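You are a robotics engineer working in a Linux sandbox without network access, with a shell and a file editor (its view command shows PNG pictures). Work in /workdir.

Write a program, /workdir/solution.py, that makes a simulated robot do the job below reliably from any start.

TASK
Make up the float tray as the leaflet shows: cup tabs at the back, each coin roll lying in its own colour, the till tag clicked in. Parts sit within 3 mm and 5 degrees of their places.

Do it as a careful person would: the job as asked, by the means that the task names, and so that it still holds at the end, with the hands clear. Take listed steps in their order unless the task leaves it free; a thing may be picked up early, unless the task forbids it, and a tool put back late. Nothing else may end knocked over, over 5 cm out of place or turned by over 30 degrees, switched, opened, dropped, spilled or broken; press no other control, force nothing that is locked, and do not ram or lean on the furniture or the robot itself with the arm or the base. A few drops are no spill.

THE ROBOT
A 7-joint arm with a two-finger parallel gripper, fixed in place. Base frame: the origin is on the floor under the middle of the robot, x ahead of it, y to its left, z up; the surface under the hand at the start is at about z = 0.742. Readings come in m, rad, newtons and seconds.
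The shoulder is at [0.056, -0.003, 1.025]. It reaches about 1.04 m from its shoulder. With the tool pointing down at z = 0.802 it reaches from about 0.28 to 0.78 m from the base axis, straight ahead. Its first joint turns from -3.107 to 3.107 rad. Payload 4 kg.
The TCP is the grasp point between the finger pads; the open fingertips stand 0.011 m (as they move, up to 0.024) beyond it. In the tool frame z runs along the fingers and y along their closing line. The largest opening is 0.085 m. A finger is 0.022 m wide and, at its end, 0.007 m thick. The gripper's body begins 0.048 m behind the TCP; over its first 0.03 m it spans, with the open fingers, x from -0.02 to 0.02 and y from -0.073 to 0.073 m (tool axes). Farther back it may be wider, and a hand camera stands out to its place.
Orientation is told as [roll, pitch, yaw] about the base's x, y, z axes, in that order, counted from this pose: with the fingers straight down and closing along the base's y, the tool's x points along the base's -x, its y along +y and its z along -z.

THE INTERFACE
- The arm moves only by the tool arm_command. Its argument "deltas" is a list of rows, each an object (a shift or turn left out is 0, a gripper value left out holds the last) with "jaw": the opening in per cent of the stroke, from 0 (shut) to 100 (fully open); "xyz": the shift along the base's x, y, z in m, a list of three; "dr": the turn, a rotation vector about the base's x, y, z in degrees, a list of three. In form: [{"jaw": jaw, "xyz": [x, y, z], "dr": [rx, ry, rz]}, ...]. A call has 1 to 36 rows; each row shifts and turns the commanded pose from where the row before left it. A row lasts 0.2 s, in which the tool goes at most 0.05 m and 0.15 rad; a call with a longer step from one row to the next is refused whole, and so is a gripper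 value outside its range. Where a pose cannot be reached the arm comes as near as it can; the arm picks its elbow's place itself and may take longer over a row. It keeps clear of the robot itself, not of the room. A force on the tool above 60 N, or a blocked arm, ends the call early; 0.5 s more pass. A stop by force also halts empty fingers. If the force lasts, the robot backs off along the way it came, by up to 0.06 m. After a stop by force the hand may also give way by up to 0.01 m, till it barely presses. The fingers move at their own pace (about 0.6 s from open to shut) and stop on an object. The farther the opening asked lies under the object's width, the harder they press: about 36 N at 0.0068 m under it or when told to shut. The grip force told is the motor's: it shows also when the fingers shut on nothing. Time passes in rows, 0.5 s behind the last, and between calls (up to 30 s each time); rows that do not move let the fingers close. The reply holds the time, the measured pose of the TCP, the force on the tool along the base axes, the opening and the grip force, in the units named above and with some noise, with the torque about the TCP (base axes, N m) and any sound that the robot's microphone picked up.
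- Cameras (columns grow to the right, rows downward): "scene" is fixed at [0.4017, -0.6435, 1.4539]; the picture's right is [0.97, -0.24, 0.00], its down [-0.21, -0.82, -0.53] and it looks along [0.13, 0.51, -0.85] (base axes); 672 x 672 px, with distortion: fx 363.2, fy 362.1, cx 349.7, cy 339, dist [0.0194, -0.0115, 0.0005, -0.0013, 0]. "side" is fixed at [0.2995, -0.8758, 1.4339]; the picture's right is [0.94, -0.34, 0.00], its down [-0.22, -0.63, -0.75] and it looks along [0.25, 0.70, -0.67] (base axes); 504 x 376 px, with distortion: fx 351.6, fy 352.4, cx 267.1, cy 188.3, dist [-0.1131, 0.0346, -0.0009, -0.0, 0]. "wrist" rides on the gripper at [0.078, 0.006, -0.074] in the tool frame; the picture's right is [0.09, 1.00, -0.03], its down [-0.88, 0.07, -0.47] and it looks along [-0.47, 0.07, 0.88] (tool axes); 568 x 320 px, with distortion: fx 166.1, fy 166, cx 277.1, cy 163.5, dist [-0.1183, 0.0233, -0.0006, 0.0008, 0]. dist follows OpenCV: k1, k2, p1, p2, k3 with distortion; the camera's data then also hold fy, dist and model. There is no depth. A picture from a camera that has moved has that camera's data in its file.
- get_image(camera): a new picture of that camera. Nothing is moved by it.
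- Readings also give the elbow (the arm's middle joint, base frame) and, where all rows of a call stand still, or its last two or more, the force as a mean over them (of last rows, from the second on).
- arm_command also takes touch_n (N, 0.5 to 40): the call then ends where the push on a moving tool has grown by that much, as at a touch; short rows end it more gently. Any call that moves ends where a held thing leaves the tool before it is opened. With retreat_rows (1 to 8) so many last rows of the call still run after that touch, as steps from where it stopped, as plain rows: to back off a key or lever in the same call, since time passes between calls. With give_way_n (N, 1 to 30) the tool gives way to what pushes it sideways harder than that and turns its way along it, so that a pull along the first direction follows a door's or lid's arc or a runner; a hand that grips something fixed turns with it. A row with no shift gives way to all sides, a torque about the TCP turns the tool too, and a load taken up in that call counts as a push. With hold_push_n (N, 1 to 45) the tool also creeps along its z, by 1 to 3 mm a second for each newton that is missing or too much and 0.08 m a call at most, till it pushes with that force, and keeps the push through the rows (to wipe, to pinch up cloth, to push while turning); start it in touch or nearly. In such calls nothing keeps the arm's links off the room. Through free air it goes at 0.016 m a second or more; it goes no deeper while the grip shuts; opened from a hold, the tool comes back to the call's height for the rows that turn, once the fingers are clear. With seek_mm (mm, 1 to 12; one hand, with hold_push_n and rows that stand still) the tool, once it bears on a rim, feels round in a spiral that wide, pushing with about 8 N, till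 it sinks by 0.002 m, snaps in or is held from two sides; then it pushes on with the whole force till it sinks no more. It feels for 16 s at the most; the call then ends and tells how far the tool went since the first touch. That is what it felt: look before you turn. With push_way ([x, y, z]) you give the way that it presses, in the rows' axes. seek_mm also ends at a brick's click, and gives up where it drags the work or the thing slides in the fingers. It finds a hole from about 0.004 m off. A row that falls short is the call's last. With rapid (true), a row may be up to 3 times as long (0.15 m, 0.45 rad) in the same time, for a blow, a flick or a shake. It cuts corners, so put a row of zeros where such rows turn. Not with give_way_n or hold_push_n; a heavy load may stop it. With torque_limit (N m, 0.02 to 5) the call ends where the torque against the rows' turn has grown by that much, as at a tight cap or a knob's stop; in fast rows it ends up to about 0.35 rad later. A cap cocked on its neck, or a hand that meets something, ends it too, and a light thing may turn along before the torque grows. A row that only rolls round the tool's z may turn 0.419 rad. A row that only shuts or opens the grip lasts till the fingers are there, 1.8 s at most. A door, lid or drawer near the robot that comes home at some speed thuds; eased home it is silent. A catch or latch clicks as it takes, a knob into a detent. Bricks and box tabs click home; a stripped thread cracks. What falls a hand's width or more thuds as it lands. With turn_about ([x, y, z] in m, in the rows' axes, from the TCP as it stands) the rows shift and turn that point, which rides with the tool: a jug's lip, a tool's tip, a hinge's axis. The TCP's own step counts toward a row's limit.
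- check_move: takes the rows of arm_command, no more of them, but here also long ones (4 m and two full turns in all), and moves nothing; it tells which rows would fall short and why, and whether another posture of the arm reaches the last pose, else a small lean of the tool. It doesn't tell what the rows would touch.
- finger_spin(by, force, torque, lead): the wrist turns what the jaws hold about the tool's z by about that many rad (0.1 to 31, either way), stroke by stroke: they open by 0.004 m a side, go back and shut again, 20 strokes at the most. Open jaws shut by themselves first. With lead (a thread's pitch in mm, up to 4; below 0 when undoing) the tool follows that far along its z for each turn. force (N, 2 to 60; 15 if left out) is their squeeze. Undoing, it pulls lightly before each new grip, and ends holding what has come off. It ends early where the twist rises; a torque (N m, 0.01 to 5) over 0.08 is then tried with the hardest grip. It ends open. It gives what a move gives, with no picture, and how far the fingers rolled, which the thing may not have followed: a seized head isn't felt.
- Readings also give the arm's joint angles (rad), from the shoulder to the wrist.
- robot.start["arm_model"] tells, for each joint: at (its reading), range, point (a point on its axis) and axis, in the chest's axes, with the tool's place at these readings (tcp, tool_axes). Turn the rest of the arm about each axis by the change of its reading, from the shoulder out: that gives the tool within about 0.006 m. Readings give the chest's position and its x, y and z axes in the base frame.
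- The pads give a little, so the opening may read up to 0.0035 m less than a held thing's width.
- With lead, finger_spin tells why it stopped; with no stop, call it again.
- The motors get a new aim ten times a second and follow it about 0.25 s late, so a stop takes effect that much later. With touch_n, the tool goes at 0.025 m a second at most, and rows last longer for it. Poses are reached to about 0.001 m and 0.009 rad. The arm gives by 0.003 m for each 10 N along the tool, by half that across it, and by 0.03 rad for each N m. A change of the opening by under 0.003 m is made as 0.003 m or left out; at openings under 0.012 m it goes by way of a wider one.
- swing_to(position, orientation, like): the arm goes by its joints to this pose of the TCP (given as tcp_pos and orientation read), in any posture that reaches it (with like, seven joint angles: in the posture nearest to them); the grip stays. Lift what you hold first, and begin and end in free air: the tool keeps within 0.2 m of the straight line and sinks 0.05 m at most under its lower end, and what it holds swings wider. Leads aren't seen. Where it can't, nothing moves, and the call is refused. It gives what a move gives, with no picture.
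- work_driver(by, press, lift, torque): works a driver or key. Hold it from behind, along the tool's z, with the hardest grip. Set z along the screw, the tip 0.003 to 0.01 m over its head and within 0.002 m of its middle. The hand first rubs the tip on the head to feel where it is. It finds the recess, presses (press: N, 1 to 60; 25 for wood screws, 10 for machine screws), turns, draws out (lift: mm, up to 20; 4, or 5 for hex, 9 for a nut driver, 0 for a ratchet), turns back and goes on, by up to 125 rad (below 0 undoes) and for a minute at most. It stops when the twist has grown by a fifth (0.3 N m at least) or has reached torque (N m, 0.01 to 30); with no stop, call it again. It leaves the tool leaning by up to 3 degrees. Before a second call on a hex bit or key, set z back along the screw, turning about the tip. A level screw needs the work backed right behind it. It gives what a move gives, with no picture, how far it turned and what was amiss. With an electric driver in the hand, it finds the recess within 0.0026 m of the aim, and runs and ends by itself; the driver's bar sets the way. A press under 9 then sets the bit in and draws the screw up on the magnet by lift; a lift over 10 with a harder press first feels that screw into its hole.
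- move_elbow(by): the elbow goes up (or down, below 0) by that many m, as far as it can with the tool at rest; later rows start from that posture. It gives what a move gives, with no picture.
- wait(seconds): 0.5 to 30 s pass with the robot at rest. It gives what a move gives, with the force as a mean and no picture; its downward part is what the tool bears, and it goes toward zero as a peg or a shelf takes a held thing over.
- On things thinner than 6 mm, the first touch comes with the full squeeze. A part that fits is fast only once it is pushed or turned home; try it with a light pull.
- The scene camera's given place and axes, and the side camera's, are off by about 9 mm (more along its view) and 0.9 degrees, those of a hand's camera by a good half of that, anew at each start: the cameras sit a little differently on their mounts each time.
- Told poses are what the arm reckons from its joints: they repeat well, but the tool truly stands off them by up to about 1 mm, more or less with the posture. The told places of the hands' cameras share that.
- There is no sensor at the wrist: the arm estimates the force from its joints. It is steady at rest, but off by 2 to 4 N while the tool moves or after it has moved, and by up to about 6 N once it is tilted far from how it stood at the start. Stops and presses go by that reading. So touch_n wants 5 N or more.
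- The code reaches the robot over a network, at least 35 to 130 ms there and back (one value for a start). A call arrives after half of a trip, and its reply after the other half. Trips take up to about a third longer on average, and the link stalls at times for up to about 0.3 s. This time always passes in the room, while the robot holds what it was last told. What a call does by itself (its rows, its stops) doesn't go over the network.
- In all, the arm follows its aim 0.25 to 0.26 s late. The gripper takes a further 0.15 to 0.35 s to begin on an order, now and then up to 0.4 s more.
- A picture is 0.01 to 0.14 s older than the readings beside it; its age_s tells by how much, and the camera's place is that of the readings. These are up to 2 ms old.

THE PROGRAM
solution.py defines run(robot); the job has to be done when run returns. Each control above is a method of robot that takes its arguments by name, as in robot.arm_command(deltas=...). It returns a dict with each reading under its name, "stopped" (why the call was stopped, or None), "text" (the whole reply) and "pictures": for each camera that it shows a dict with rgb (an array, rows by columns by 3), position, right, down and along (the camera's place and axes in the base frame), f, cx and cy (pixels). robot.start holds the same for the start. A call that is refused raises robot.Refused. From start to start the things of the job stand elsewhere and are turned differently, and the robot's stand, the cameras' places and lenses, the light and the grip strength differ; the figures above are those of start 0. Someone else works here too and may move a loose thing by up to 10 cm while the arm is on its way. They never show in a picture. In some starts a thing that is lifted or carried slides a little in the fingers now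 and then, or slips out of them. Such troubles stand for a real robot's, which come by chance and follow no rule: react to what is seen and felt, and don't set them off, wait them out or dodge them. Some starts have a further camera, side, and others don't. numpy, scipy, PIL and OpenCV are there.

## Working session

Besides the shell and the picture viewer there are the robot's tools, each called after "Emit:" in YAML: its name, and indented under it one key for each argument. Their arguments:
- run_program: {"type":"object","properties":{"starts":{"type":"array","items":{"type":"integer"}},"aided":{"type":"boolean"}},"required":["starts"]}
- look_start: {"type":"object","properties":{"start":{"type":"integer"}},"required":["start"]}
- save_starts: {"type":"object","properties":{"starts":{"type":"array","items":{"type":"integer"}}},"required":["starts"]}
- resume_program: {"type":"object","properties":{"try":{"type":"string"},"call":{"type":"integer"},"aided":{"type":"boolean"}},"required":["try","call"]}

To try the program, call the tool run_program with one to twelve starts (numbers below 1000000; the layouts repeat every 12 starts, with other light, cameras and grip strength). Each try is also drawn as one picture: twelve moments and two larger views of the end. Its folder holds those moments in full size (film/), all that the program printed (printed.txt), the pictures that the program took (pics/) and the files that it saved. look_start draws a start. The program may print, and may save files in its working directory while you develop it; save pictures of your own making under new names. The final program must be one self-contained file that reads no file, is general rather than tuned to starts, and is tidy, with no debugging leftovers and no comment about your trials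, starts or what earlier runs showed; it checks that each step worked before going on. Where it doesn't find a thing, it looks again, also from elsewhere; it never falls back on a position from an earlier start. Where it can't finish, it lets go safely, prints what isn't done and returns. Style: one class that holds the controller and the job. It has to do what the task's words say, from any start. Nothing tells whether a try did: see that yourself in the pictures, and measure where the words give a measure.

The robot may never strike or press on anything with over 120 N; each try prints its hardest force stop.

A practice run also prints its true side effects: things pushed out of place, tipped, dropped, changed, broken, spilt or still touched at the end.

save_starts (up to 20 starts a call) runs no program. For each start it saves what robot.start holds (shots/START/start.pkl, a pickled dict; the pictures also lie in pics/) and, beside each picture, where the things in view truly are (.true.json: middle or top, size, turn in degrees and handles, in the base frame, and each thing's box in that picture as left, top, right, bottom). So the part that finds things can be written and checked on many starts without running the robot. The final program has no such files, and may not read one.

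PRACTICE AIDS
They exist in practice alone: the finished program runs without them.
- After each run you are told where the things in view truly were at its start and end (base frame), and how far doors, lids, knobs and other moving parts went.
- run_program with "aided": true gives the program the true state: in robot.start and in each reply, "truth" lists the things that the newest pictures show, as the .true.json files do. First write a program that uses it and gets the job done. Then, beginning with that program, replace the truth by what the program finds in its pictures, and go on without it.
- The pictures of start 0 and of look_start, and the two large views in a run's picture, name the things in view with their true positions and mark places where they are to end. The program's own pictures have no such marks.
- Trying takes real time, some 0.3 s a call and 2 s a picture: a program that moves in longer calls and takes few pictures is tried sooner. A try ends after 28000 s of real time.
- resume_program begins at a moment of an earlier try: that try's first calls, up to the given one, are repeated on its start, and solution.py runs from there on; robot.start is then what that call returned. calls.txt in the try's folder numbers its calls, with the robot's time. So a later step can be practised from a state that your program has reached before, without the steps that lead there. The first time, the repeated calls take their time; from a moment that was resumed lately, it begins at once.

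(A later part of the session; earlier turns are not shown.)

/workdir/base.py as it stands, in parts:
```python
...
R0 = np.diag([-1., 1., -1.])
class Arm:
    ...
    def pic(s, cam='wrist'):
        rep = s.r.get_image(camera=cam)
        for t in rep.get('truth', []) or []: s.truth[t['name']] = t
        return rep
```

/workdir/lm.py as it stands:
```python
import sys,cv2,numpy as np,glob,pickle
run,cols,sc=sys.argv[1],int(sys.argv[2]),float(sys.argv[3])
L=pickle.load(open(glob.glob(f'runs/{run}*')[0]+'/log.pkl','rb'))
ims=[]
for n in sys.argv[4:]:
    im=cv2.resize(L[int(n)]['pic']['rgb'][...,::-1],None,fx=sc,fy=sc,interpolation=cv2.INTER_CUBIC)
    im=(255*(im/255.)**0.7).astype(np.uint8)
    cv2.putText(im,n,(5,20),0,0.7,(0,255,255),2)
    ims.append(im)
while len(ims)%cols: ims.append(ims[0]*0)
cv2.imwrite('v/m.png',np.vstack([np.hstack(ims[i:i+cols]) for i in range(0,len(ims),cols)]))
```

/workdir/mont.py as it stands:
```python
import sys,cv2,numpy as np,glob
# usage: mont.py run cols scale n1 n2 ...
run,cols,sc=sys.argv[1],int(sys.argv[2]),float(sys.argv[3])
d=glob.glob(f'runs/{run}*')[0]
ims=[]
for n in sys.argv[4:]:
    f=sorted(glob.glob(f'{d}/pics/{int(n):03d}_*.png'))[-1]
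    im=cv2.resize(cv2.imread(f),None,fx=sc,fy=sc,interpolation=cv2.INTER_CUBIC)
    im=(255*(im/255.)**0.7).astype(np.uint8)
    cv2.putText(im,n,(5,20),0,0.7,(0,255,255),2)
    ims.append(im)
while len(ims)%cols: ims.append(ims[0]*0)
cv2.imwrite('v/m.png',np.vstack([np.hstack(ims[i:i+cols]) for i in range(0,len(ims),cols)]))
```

View /workdir/v/m.png

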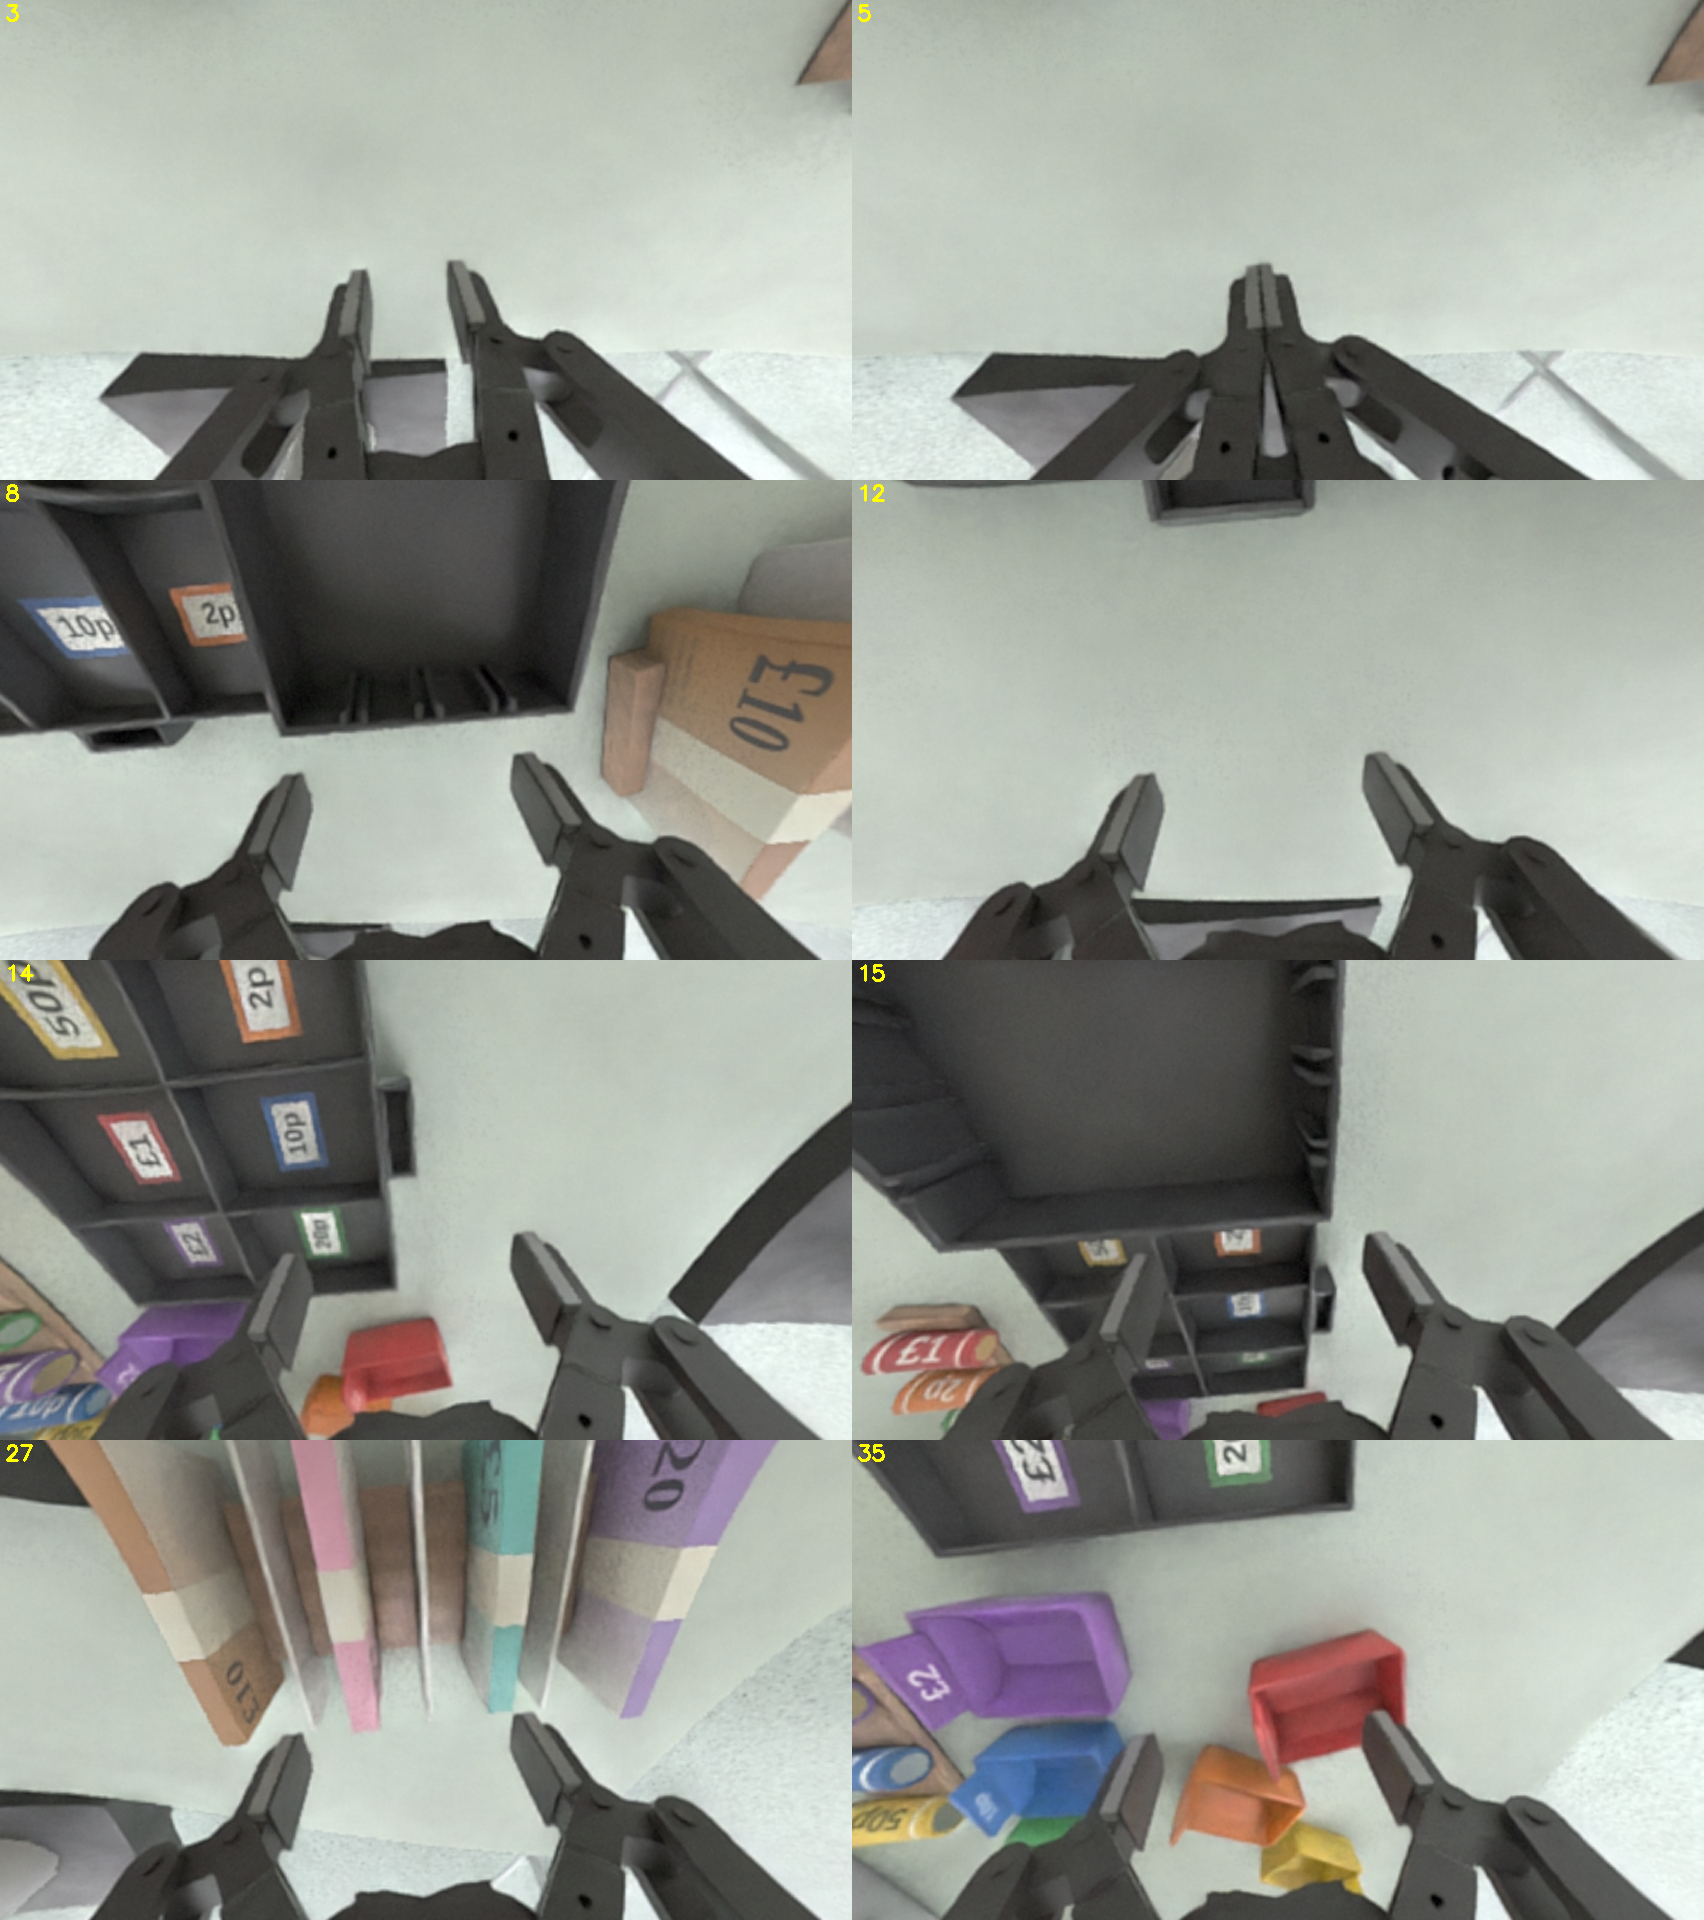

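View /workdir/v/l.png

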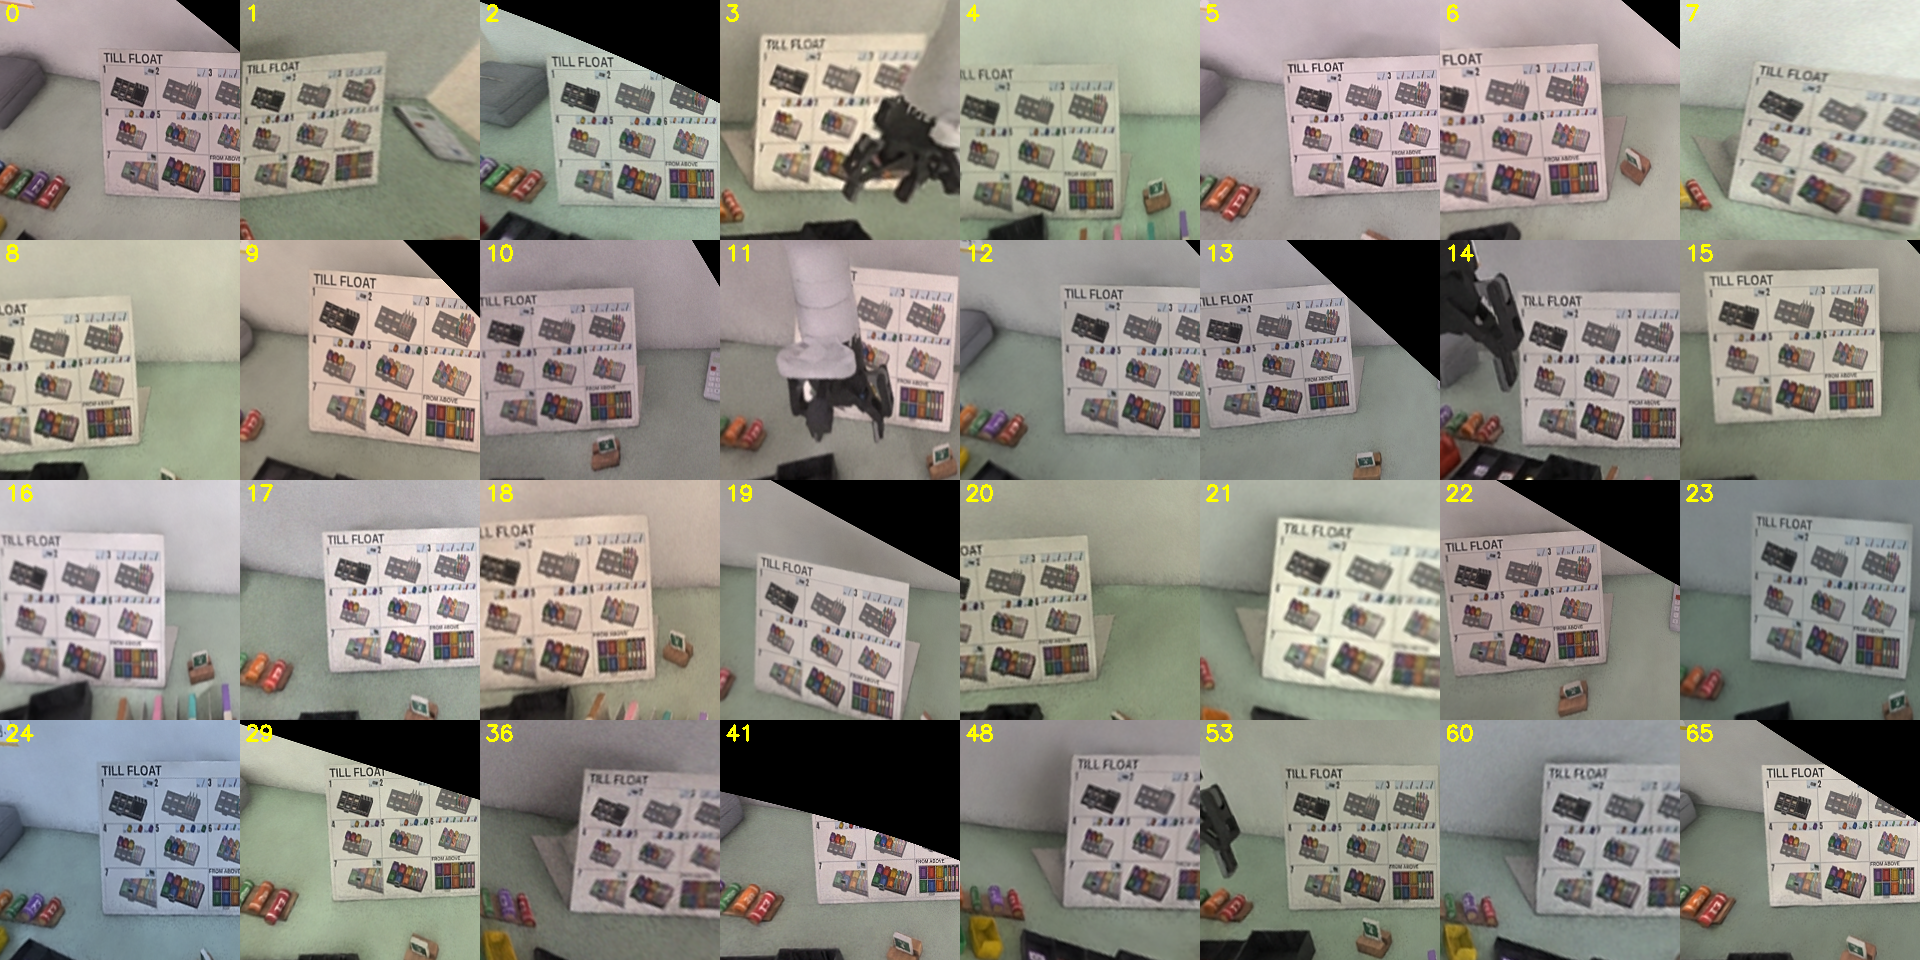

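```bash
cd /workdir
grep -E "^(1[3-9]|2[0-7]) " runs/004*/printed.txt | cut -c1-170
cat > vis.py <<'EOF'
import numpy as np, cv2
from types import SimpleNamespace as NS
from scipy.spatial.transform import Rotation as Rot
def rot(v): return cv2.Rodrigues(np.asarray(v, float))[0]
def rz(a): return rot([0, 0, a])
def mkview(pic):
    R = np.array([pic['right'], pic['down'], pic['along']]).T
    u, _, vt = np.linalg.svd(R)
    return NS(rgb=pic['rgb'].astype(np.float32), R0=u @ vt, p0=np.array(pic['position']), R=u @ vt, p=np.array(pic['position']),
              f=np.array([pic['f'], pic['fy']]), c=np.array([pic['cx'], pic['cy']]), dist=np.array(pic['dist']))
def mount(v, he):
    v.R = v.R0 @ rot(he[3:]); v.p = v.p0 + v.R0 @ he[:3]
def flat(v, P):
    q = (P - v.p) @ v.R
    return q[..., :2] / np.maximum(q[..., 2:], 1e-3)
def warp(v, n):
    k1, k2, p1, p2, k3 = v.dist
    x, y = n[..., 0], n[..., 1]; r2 = x * x + y * y
    k = 1 + r2 * (k1 + r2 * (k2 + r2 * k3))
    return np.stack([x * k + 2 * p1 * x * y + p2 * (r2 + 2 * x * x), y * k + p1 * (r2 + 2 * y * y) + 2 * p2 * x * y], -1)
def project(v, P): return warp(v, flat(v, P)) * v.f + v.c
def rays(v, px):
    t = (np.asarray(px, float) - v.c) / v.f; n = t.copy()
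    for _ in range(40): n += 0.5*(t - warp(v, n))
    d = np.concatenate([n, np.ones_like(n[..., :1])], -1) @ v.R.T
    return d / np.linalg.norm(d, axis=-1, keepdims=True)
def box(x0, x1, y0, y1, z0, z1):
    return np.array([[x, y, z] for x in (x0, x1) for y in (y0, y1) for z in (z0, z1)], float)
def sample(img, px):
    px = px.astype(np.float32); sh = px.shape[:-1]
    m = px.reshape(-1, sh[-1], 2)
    return cv2.remap(img, m, None, cv2.INTER_CUBIC, borderMode=cv2.BORDER_REPLICATE).reshape(*sh, -1)
def ortho(v, O, U, V, nu, nv):
    a, b = np.meshgrid(np.arange(nu), np.arange(nv))
    P = O + a[..., None] * np.array(U) + b[..., None] * np.array(V)
    return cv2.remap(v.rgb, project(v, P).astype(np.float32), None, cv2.INTER_CUBIC)
def hit(p, D, R, c, lo, hi):
    o = (p - c) @ R; d = D @ R; d = np.where(abs(d) < 1e-9, 1e-9, d)
    a, b = (np.array(lo) - o) / d, (np.array(hi) - o) / d
    t0, t1 = np.minimum(a, b).max(-1), np.maximum(a, b).min(-1)
    return np.where((t0 < t1) & (t1 > 0), t0, np.inf)
def handhit(v, P):
    w = v.w / 2; t = np.full(len(P), np.inf)
    tip = 0.011 + 0.0135 * (1 - (v.w / 0.085) ** 2)
    for lo, hi in [((-.015, w - .004, tip - .045), (.015, w + .014, tip + .004)), ((-.015, -w - .014, tip - .045), (.015, -w + .004, tip + .004)),
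                   ((-.023, -.08, -.2), (.023, .08, tip - .036))]:
        t = np.minimum(t, hit(v.p, P - v.p, v.Rt, v.pt, lo, hi))
    return np.isfinite(t)
def outline(v, solids, step=3, merge=True):
    V = np.concatenate(solids); n = flat(v, V); px = project(v, V)
    I, J, T, S = [], [], [], []; o = 0; hulls = []
    for k, s in enumerate(solids):
        h = cv2.convexHull(n[o:o + len(s)].astype(np.float32), returnPoints=False)[:, 0] + o; o += len(s); hulls.append(h)
        for i, j in zip(h, np.roll(h, -1)):
            a, b = V[i] - v.p, V[j] - v.p
            m = max(1, int(np.arccos(np.clip(a @ b / np.linalg.norm(a) / np.linalg.norm(b), -1, 1)) * v.f[0] / step))
            I += [i] * m; J += [j] * m; T += list((np.arange(m) + .5) / m); S += [k] * m
    I, J, T, S = map(np.array, (I, J, T, S))
    P = V[I] + T[:, None] * (V[J] - V[I]); q = flat(v, P); u = project(v, P)
    H, W = v.rgb.shape[:2]
    ok = (u[:, 0] > 4) & (u[:, 0] < W - 5) & (u[:, 1] > 4) & (u[:, 1] < H - 5) & (np.linalg.norm(q, axis=1) < 1.7)
    if merge:
      for k, h in enumerate(hulls):
        e = n[np.roll(h, -1)] - n[h]; e /= np.linalg.norm(e, axis=1, keepdims=True) + 1e-12
        d = q[:, None] - n[h]
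        ok &= ~(((e[:, 0] * d[..., 1] - e[:, 1] * d[..., 0]).min(1) > -1.0 / v.f[0]) & (S != k))
    t = project(v, P + 1e-3 * (V[J] - V[I])) - u; t /= np.linalg.norm(t, axis=1, keepdims=True) + 1e-12
    N = np.stack([t[:, 1], -t[:, 0]], 1)
    return I[ok], J[ok], T[ok], P[ok], u[ok], N[ok]
def search(img, u, N, reach):
    k = np.arange(-reach - 1, reach + 1.01, 0.5); Tn = np.stack([-N[:, 1], N[:, 0]], 1)
    pr = sum(sample(img, u[:, None] + k[:, None] * N[:, None] + a * Tn[:, None]) for a in (-1, 0, 1))[..., 0] / 3
    g = (pr[:, :-2] - pr[:, 2:]); g = cv2.GaussianBlur(g, (5, 1), 1.0); k = k[1:-1]
    i = g[:, 1:-1].argmax(1) + 1; r = np.arange(len(u))
    a, b, c = g[r, i - 1], g[r, i], g[r, i + 1]
    d = k[i] + 0.25 * np.clip((a - c) / np.minimum(a - 2 * b + c, -1e-6), -2, 2)
    return d, np.where((b >= a) & (b >= c), b, 0)
def load(run):
    import pickle, glob
    L = pickle.load(open(glob.glob(f'/workdir/runs/{run}*')[0] + '/log.pkl', 'rb')); out = []
    for l in L:
        v = mkview(l['pic']); r = l['rep']; v.tag = l['tag']; v.truth = l.get('truth')
        v.pt = np.array(r['tcp_pos']); v.Rt = Rot.from_euler('xyz', r['orientation']).as_matrix() @ np.diag([-1., 1, -1]); v.w = r['gripper_width']
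        out.append(v)
    return out
def draw(v, pts, sc=2, gam=0.7):
    im = (255 * (np.clip(cv2.resize(v.rgb[..., ::-1], None, fx=sc, fy=sc, interpolation=cv2.INTER_CUBIC), 0, 255) / 255) ** gam).astype(np.uint8)
    for u, col in pts:
        for a in u: cv2.circle(im, tuple(np.round(((a + .5) * sc - .5) * 4).astype(int).tolist()), 3, col, -1, cv2.LINE_AA, 2)
    return im
def grid(ims, cols, name='v/m.png'):
    while len(ims) % cols: ims.append(ims[0] * 0)
    cv2.imwrite(name, np.vstack([np.hstack(ims[i:i + cols]) for i in range(0, len(ims), cols)]))
def gfit(views, groups, p, sig, reaches, verbose=True):
    """groups: list of (model(p, v)->solids, feature(v)->img, biasname, minimal gradient, merge, test against the hand)"""
    names = list(sig); p = dict(p); p0 = dict(p)
    he = lambda p: np.array([p[k] for k in ('hx', 'hy', 'hz', 'ha', 'hb', 'hc')])
    for reach in reaches:
        obs = []
        for v in views:
            mount(v, he(p))
            for model, feat, bias, gmin, merge, hand in groups:
                S = model(p, v)
                if not S: continue
                I, J, T, P, u, N = outline(v, S, merge=merge)
                if len(I) < 3: continue
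                d, g = search(feat(v), u + [p.get('du', 0), p.get('dv', 0)], N, reach)
                ok = (g > gmin) & ~(handhit(v, P) & hand)
                obs.append((v, model, bias, I[ok], J[ok], T[ok], (u + [p.get('du', 0), p.get('dv', 0)] + d[:, None] * N)[ok], N[ok]))
        def res(p, split=False):
            out = []
            for v, model, bias, I, J, T, m, N in obs:
                mount(v, he(p)); V = np.concatenate(model(p, v))
                u = (project(v, V[I] + T[:, None] * (V[J] - V[I])) - v.c) * (1 + p.get('df', 0)) + v.c + [p.get('du', 0), p.get('dv', 0)]
                out.append(((u - m) * N).sum(1) + p[bias])
            return out if split else np.concatenate(out)
        r = res(p); Jm = []
        for k in names:
            q = dict(p); q[k] += sig[k] * 1e-3; Jm.append((res(q) - r) * 1e3)
        Jm = np.array(Jm).T; x = np.zeros(len(names)); off = np.array([(p[k] - p0[k]) / sig[k] for k in names])
        for it in range(12):
            e = r + Jm @ x; w = 1 / (1 + (e / max(0.35, reach / (2 + 2 * it))) ** 2)
            A = Jm.T @ (Jm * w[:, None]) + np.eye(len(x)); x = -np.linalg.solve(A, Jm.T @ (w * r) + off)
        for k, dx in zip(names, x): p[k] += dx * sig[k]
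    r = res(p, True)
    if verbose:
        sd = np.sqrt(np.diag(np.linalg.inv(A)))
        print('n', sum(map(len, r)), 'med', np.round([np.median(abs(e)) for e in r if len(e)], 2))
        print(' '.join(f'{k}={p[k]:.4f}({s * sig[k]:.4f})' if sig[k]<0.2 else f'{k}={p[k]:.2f}({s * sig[k]:.2f})' for k, s in zip(names, sd)))
    return p, obs
EOF
python3 - <<'EOF'
from vis import *
V=load('004')
c=np.array([0.559,-0.082,0.747]); R=rz(np.radians(1)); s=1.077
ims=[]
for i,z in ((6,3),(6,45),(13,3),(13,28)):
    im=ortho(V[i],c+R@np.array([110,170,z])*s/1000,R@[0,-s/2000,0],R@[-s/2000,0,0],680,440)
    im=(255*(np.clip(im[...,::-1],0,255)/255)**.6).astype(np.uint8)
    for k in range(0,680,40): cv2.line(im,(k+20,0),(k+20,8),(0,0,255)); cv2.putText(im,str(160-k//2),(k+8,20),0,0.35,(0,0,255))
    for k in range(0,440,40): cv2.line(im,(0,k+20),(8,k+20),(0,0,255)); cv2.putText(im,str(100-k//2),(10,k+24),0,0.35,(0,0,255))
    ims.append(im)
grid(ims,2)
EOF
```

```text
13 tray target [ 0.558 -0.022  0.907] (91.0,) got [0.5579, -0.0213, 0.9078] [0.0, 0.0, 1.59] [0.213, 0.592, 0.414, 1.546, -0.26, 1.059, -1.286] 0.0853 35.5
14 tray target [0.4673 0.0164 0.822 ] (91.0,) got [0.4673, 0.0173, 0.8233] [0.0, 0.0, 1.59] [0.3, 0.56, 0.368, 1.96, -0.311, 0.674, -1.29] 0.0853 37.2
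15 tray target [ 0.5095 -0.1129  0.817 ] (91.0,) got [0.5094, -0.1123, 0.8177] [0.0, 0.0, 1.59] [-0.014, 0.66, 0.354, 1.773, -0.314, 0.763, -1.023] 0.0853 39.1
16 tray target [ 0.6095 -0.1111  0.817 ] (91.0,) got [0.6094, -0.11, 0.8176] [0.0, 0.0, 1.59] [-0.002, 0.833, 0.361, 1.395, -0.323, 0.972, -1.114] 0.0853 40.8
17 tray target [ 0.609  -0.0811  0.887 ] (21.0,) got [0.6099, -0.0808, 0.8879] [-0.002, 0.0, 0.366] [0.222, 0.787, 0.696, 1.351, -0.511, 1.183, -2.255] 0.0853 44.9
18 tray target [ 0.509  -0.0829  0.827 ] (21.0,) got [0.5093, -0.082, 0.8282] [-0.003, 0.0, 0.368] [0.255, 0.688, 0.67, 1.798, -0.55, 0.848, -2.094] 0.0853 46.6
19 tray target [ 0.6604 -0.1602  0.817 ] (11.0,) got [0.6605, -0.1594, 0.8173] [0.0, 0.005, 0.191] [0.033, 1.019, 0.684, 1.107, -0.609, 1.211, -2.335] 0.0853 48.5
20 tray target [ 0.56  -0.142  0.907] (271.0,) got [0.5612, -0.1418, 0.9074] [0.002, -0.002, -1.555] [-0.504, 0.658, -0.387, 1.44, 0.265, 1.094, 1.653] 0.0853 58.2
21 tray target [ 0.4687 -0.0636  0.807 ] (271.0,) got [0.4698, -0.0626, 0.8075] [0.002, -0.004, -1.555] [-0.389, 0.623, -0.339, 1.932, 0.335, 0.639, 1.424] 0.0853 60.1
22 tray target [ 0.479  -0.0834  0.867 ] (181.0, 28) got [0.4796, -0.0824, 0.8665] [0.0, 0.491, -3.123] [-0.614, 0.384, -0.387, 2.311, -0.271, 0.002, 0.576] 0.0853 65.4
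23 tray target [ 0.5583 -0.042   0.887 ] (181.0, 0, 25) got [0.5595, -0.0404, 0.8864] [0.433, 0.005, -3.126] [0.56, 0.712, 0.635, 1.593, 0.042, 0.951, -0.058] 0.0853 68.0
24 tray target [ 0.5597 -0.122   0.887 ] (181.0, 0, -25) got [0.5609, -0.1203, 0.8862] [-0.44, 0.002, -3.122] [-0.361, 0.77, 0.197, 1.346, -0.531, 1.318, 0.747] 0.0853 70
25 rack target [ 0.4705 -0.4395  0.967 ] (194.0,) got [0.4719, -0.4377, 0.9667] [0.002, -0.004, -2.901] [-0.672, 0.771, 0.333, 0.984, -0.229, 1.419, 1.192] 0.0853 74.7
26 rack target [ 0.4205 -0.5095  0.872 ] (194.0,) got [0.4218, -0.5079, 0.8716] [0.0, 0.0, -2.901] [-0.808, 0.904, 0.339, 1.035, -0.279, 1.244, 1.354] 0.0853 76.4
27 rack target [ 0.4205 -0.4395  0.872 ] (194.0,) got [0.4217, -0.4375, 0.872] [0.0, 0.0, -2.901] [-0.705, 0.771, 0.333, 1.311, -0.258, 1.101, 1.307] 0.0853 77.9
```

View /workdir/v/m.png

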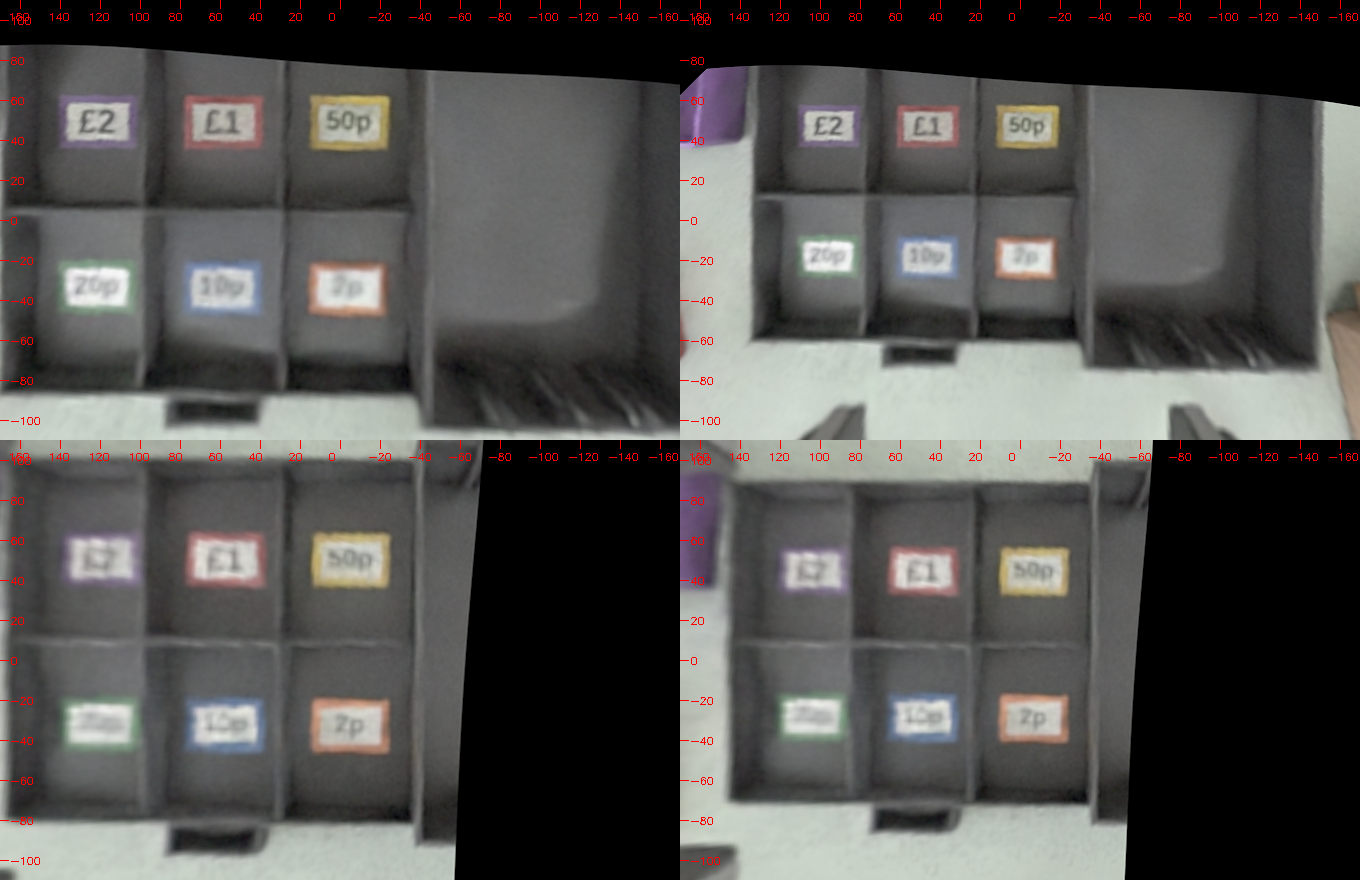

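```bash
cd /workdir && cat > ftray.py <<'EOF'
from vis import *
import sys,pickle
def place(p,S): return [np.array([p['x'],p['y'],p['z']])+(a*p['s']/1000)@rz(p['a']).T for a in S]
def body(p,v):
    return place(p,[box(-p['U'],p['U'],p['m'],p['V'],0,p['h1']),box(-p['U'],p['U'],-p['V'],p['m'],0,p['h2']),
        box(-p['pu'],-p['U'],p['pv']-p['pw'],p['pv']+p['pw'],p['p0'],p['ph'])])
def labels(p,v):
    return place(p,[box(p['lu']+i*p['cu']/2-p['lh'],p['lu']+i*p['cu']/2+p['lh'],p['lv']+j*p['cv']-p['lw'],p['lv']+j*p['cv']+p['lw'],p['lz'],p['lz']+.01) for i in(-1,1) for j in(-1,0,1)])
dark=lambda v:-v.rgb.mean(2)
bright=lambda v:np.minimum(v.rgb.max(2),255)
p=dict(x=.559+.008,y=-.082,z=.747,a=np.radians(1),s=1.077,hx=0,hy=0,hz=0,ha=0,hb=0,hc=0,U=83.5,V=151.7,m=-35,h1=26,h2=45,pu=98.5,pv=57.5,pw=21,p0=0,ph=24,
  lu=0,cu=82,lh=13,lv=57.5,cv=62,lw=19,lz=3,b1=0,b2=0,du=0,dv=0,df=0)
sig=dict(x=.01,y=.01,z=.01,a=.05,hx=.005,hy=.005,hz=.005,ha=.01,hb=.01,hc=.01)
G=[(body,dark,'b1',12,True,True),(labels,bright,'b2',8,False,True)]
if __name__=='__main__':
    V=[v for v in load('004') if v.tag=='tray']
    p,obs=gfit(V,G,p,sig,[10,8,5,3])
    sig.update({k:3 for k in 'U V m h1 h2 pu pv pw p0 ph lu cu lh lv cv lw lz'.split()},b1=1,b2=1,du=1,dv=1,df=.01)
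    p,obs=gfit(V,G,p,sig,[5,3,2,2,2])
    pickle.dump(p,open('p5.pkl','wb'))
    ims=[]
    for i in (0,2,8,9,12,15):
        v=V[i];mount(v,np.array([p[k] for k in('hx','hy','hz','ha','hb','hc')]))
        ims.append(draw(v,[(outline(v,body(p,v),6)[4],(0,0,255)),(outline(v,labels(p,v),6)[4],(0,255,0))],1.5))
    grid(ims,2)
    for v in V:
        q,_=gfit([v],G,p,dict(x=.01,y=.01,z=.01,a=.05),[2,2],False)
        print(np.round([(q[k]-p[k])*1000 for k in 'xyza'],2))
EOF
time python3 ftray.py
```

```text
n 4289 med [0.56 0.84 0.41 1.23 0.45 0.71 0.23 1.24 1.17 1.11 0.46 0.24 0.97 0.82
 0.96 0.96 0.8  1.02 0.68 1.67 0.61 0.67 0.58 1.23 0.54 0.56 0.61 0.47
 1.36 1.   0.69 0.78 0.5  0.88 0.51 0.9 ]
x=0.5674(0.0000) y=-0.0824(0.0000) z=0.7459(0.0002) a=0.0116(0.0004) hx=0.0005(0.0001) hy=-0.0016(0.0001) hz=-0.0001(0.0002) ha=-0.0075(0.0005) hb=0.0004(0.0004) hc=0.0003(0.0005)
n 4313 med [0.23 0.29 0.23 0.26 0.27 0.28 0.24 0.3  0.36 0.26 0.33 0.26 0.2  0.33
 0.46 0.24 0.27 0.24 0.21 0.3  0.2  0.21 0.26 0.25 0.23 0.23 0.22 0.26
 0.35 0.33 0.31 0.3  0.22 0.27 0.17 0.41]
x=0.5672(0.0000) y=-0.0819(0.0001) z=0.7446(0.0005) a=0.0130(0.0004) hx=-0.0001(0.0001) hy=-0.0011(0.0002) hz=0.0005(0.0002) ha=-0.0023(0.0010) hb=0.0007(0.0004) hc=-0.0000(0.0003) U=83.75(0.09) V=151.80(0.10) m=-34.19(0.20) h1=25.80(0.46) h2=46.88(0.46) pu=98.89(0.12) pv=57.11(0.12) pw=21.99(0.13) p0=1.73(0.87) ph=23.37(0.49) lu=-0.09(0.05) cu=82.02(0.07) lh=13.00(0.10) lv=57.04(0.07) cv=61.96(0.06) lw=18.99(0.10) lz=6.79(0.41) b1=-0.70(0.15) b2=-0.01(0.11) du=-0.79(0.11) dv=-0.49(0.28) df=0.0006(0.0012)
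[-0.05  0.01  0.17 -0.31]
[ 0.    0.   -0.02 -0.6 ]
[ 0.03 -0.27 -0.13 -0.8 ]
[0.02 0.13 0.25 0.2 ]
[-0.    0.   -0.21 -1.  ]
[-0.09  0.18 -0.02 -0.08]
[-0.09 -0.21 -0.17 -2.8 ]
[ 0.1   0.11 -0.4   0.62]
[-0.02 -0.04  0.22 -0.77]
[ 0.06 -0.14  0.11  0.59]
[-0.07 -0.04  0.02 -0.13]
[ 0.03  0.14 -0.01  0.79]
[-0.07  0.05 -0.14  0.57]
[ 0.03  0.05 -0.01  0.65]
[-0.08 -0.17 -0.17  0.74]
[-0.25 -0.18  0.04 -0.61]
[ 0.23 -0.35 -0.05  0.29]
[-0.12  0.12  0.09  0.03]
[ 0.06 -0.05  0.03  0.67]
real	0m4.079s
user	0m4.613s
sys	0m0.171s
```

View /workdir/v/m.png

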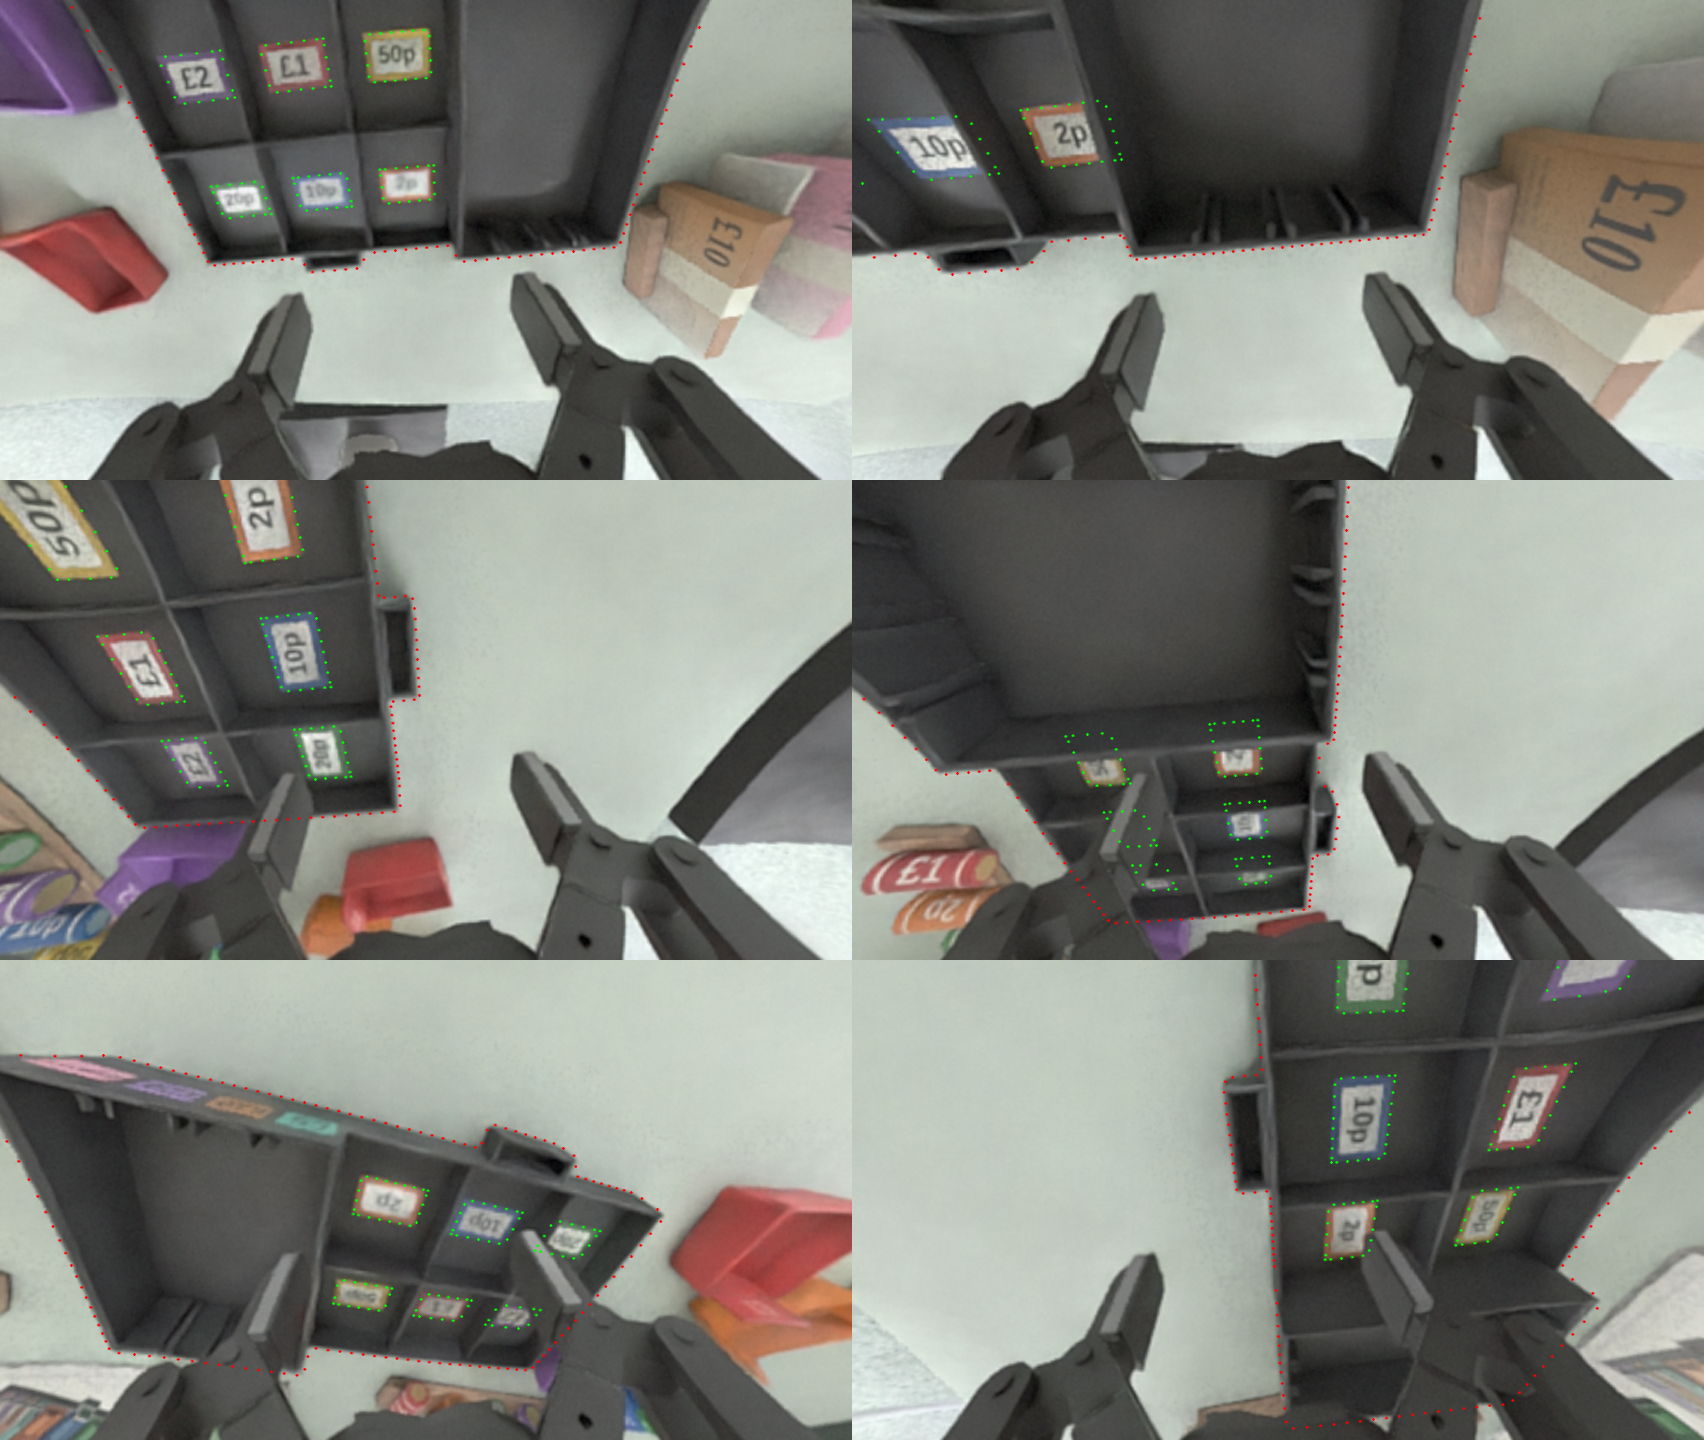

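```bash
cd /workdir && sed -i "s/c=np.array(\[pic\['cx'\], pic\['cy'\]\])/c=np.array([pic['cx'], pic['cy']]) - 0.5/" vis.py && cat >> vis.py <<'EOF'
def HE(p): return np.array([p[k] for k in ('hx', 'hy', 'hz', 'ha', 'hb', 'hc')])
def plane(v, c, R, s, O, U, V, ur, vr, k=5, tick=10, gain=None):
    """rectified picture of the plane O+u*U+v*V (nominal mm); u rightwards, v upwards"""
    O, U, V = map(np.array, (O, U, V)); f = s / 1000
    im = ortho(v, c + R @ (O + ur[0] * U + vr[1] * V) * f, R @ U * f / k, -R @ V * f / k, int((ur[1] - ur[0]) * k), int((vr[1] - vr[0]) * k))[..., ::-1]
    if gain: im = (im - gain[0]) * 255 / (gain[1] - gain[0])
    im = np.ascontiguousarray(np.clip(im, 0, 255).astype(np.uint8))
    for u in range(int(np.ceil(ur[0] / tick)) * tick, int(ur[1]), tick):
        x = int((u - ur[0]) * k); cv2.putText(im, str(u), (x - 10, 20), 0, 0.35, (0, 0, 255))
        for w in range(int(np.ceil(vr[0] / tick)) * tick, int(vr[1]), tick):
            y = int((vr[1] - w) * k); cv2.circle(im, (x, y), 1, (0, 255, 255), -1); cv2.putText(im, str(w), (2, y + 4), 0, 0.35, (0, 0, 255))
    return im
EOF
python3 - <<'EOF'
from ftray import *
A=load('004');V=[v for v in A if v.tag=='tray']
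p.update(V=151.5,h1=24,lz=5,lv=57,pv=57,pw=21.5,ph=22)
sig.update(b1=1,b2=1,s=.05)
p,obs=gfit(V,G,p,sig,[10,8,5,3,2,2])
pickle.dump(p,open('p5.pkl','wb'))
q,obs=gfit(V,G,p,{**sig,**{k:3 for k in 'U V m h1 pu pv pw p0 ph lz'.split()}},[2,2])
for v in A: mount(v,HE(p))
c=np.array([p[k] for k in 'xyz']);R=rz(p['a']);s=p['s']
ims=[plane(A[i],c,R,s,(0,0,z),(0,1,0),(1,0,0),(-155,-30),(-88,-66),7,gain=(10,90)) for i,z in((8,43),(15,43),(18,43),(7,43))]
ims+=[plane(A[i],c,R,s,(0,0,z),(0,1,0),(1,0,0),(-155,-30),(66,88),7,gain=(10,90)) for i,z in((9,43),(16,43))]
ims+=[plane(A[i],c,R,s,(0,0,z),(0,1,0),(1,0,0),(0,125),(-101,-79),7,gain=(0,90)) for i,z in((11,22),(12,22),(14,22),(21,22),(18,22),(10,22))]
a=np.vstack([np.hstack(ims[i:i+2]) for i in range(0,len(ims),2)])
ims=[plane(A[i],c,R,s,(x,0,0),(0,1,0),(0,0,1),(-155,-30),(0,50),7,gain=(10,70)) for i,x in((8,-75),(19,75))]
cv2.imwrite('v/m.png',np.vstack([a,np.hstack(ims)]))
EOF
```

```text
n 4336 med [0.31 0.32 0.26 0.27 0.35 0.29 0.3  0.38 0.41 0.28 0.27 0.24 0.3  0.34
 0.52 0.25 0.33 0.26 0.27 0.28 0.18 0.21 0.42 0.22 0.25 0.25 0.29 0.29
 0.4  0.31 0.37 0.25 0.25 0.3  0.2  0.46]
x=0.5671(0.0000) y=-0.0819(0.0000) z=0.7464(0.0001) a=0.0132(0.0003) hx=0.0001(0.0001) hy=-0.0013(0.0001) hz=0.0005(0.0001) ha=-0.0030(0.0004) hb=0.0010(0.0003) hc=-0.0001(0.0003) b1=-0.43(0.06) b2=-0.01(0.03) s=1.0783(0.0004)
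n 4291 med [0.28 0.31 0.22 0.26 0.28 0.25 0.21 0.32 0.4  0.27 0.29 0.16 0.23 0.33
 0.51 0.22 0.28 0.25 0.23 0.29 0.18 0.22 0.4  0.24 0.24 0.23 0.23 0.3
 0.41 0.33 0.32 0.26 0.22 0.28 0.2  0.43]
x=0.5671(0.0000) y=-0.0819(0.0000) z=0.7465(0.0002) a=0.0132(0.0004) hx=0.0001(0.0001) hy=-0.0010(0.0001) hz=0.0005(0.0001) ha=-0.0019(0.0005) hb=0.0010(0.0003) hc=-0.0001(0.0003) b1=-0.67(0.10) b2=-0.01(0.03) s=1.0773(0.0006) U=83.78(0.09) V=151.83(0.12) m=-34.17(0.18) h1=23.95(0.09) pu=98.80(0.11) pv=57.04(0.11) pw=21.97(0.12) p0=0.16(0.80) ph=21.56(0.22) lz=5.01(0.09)
```

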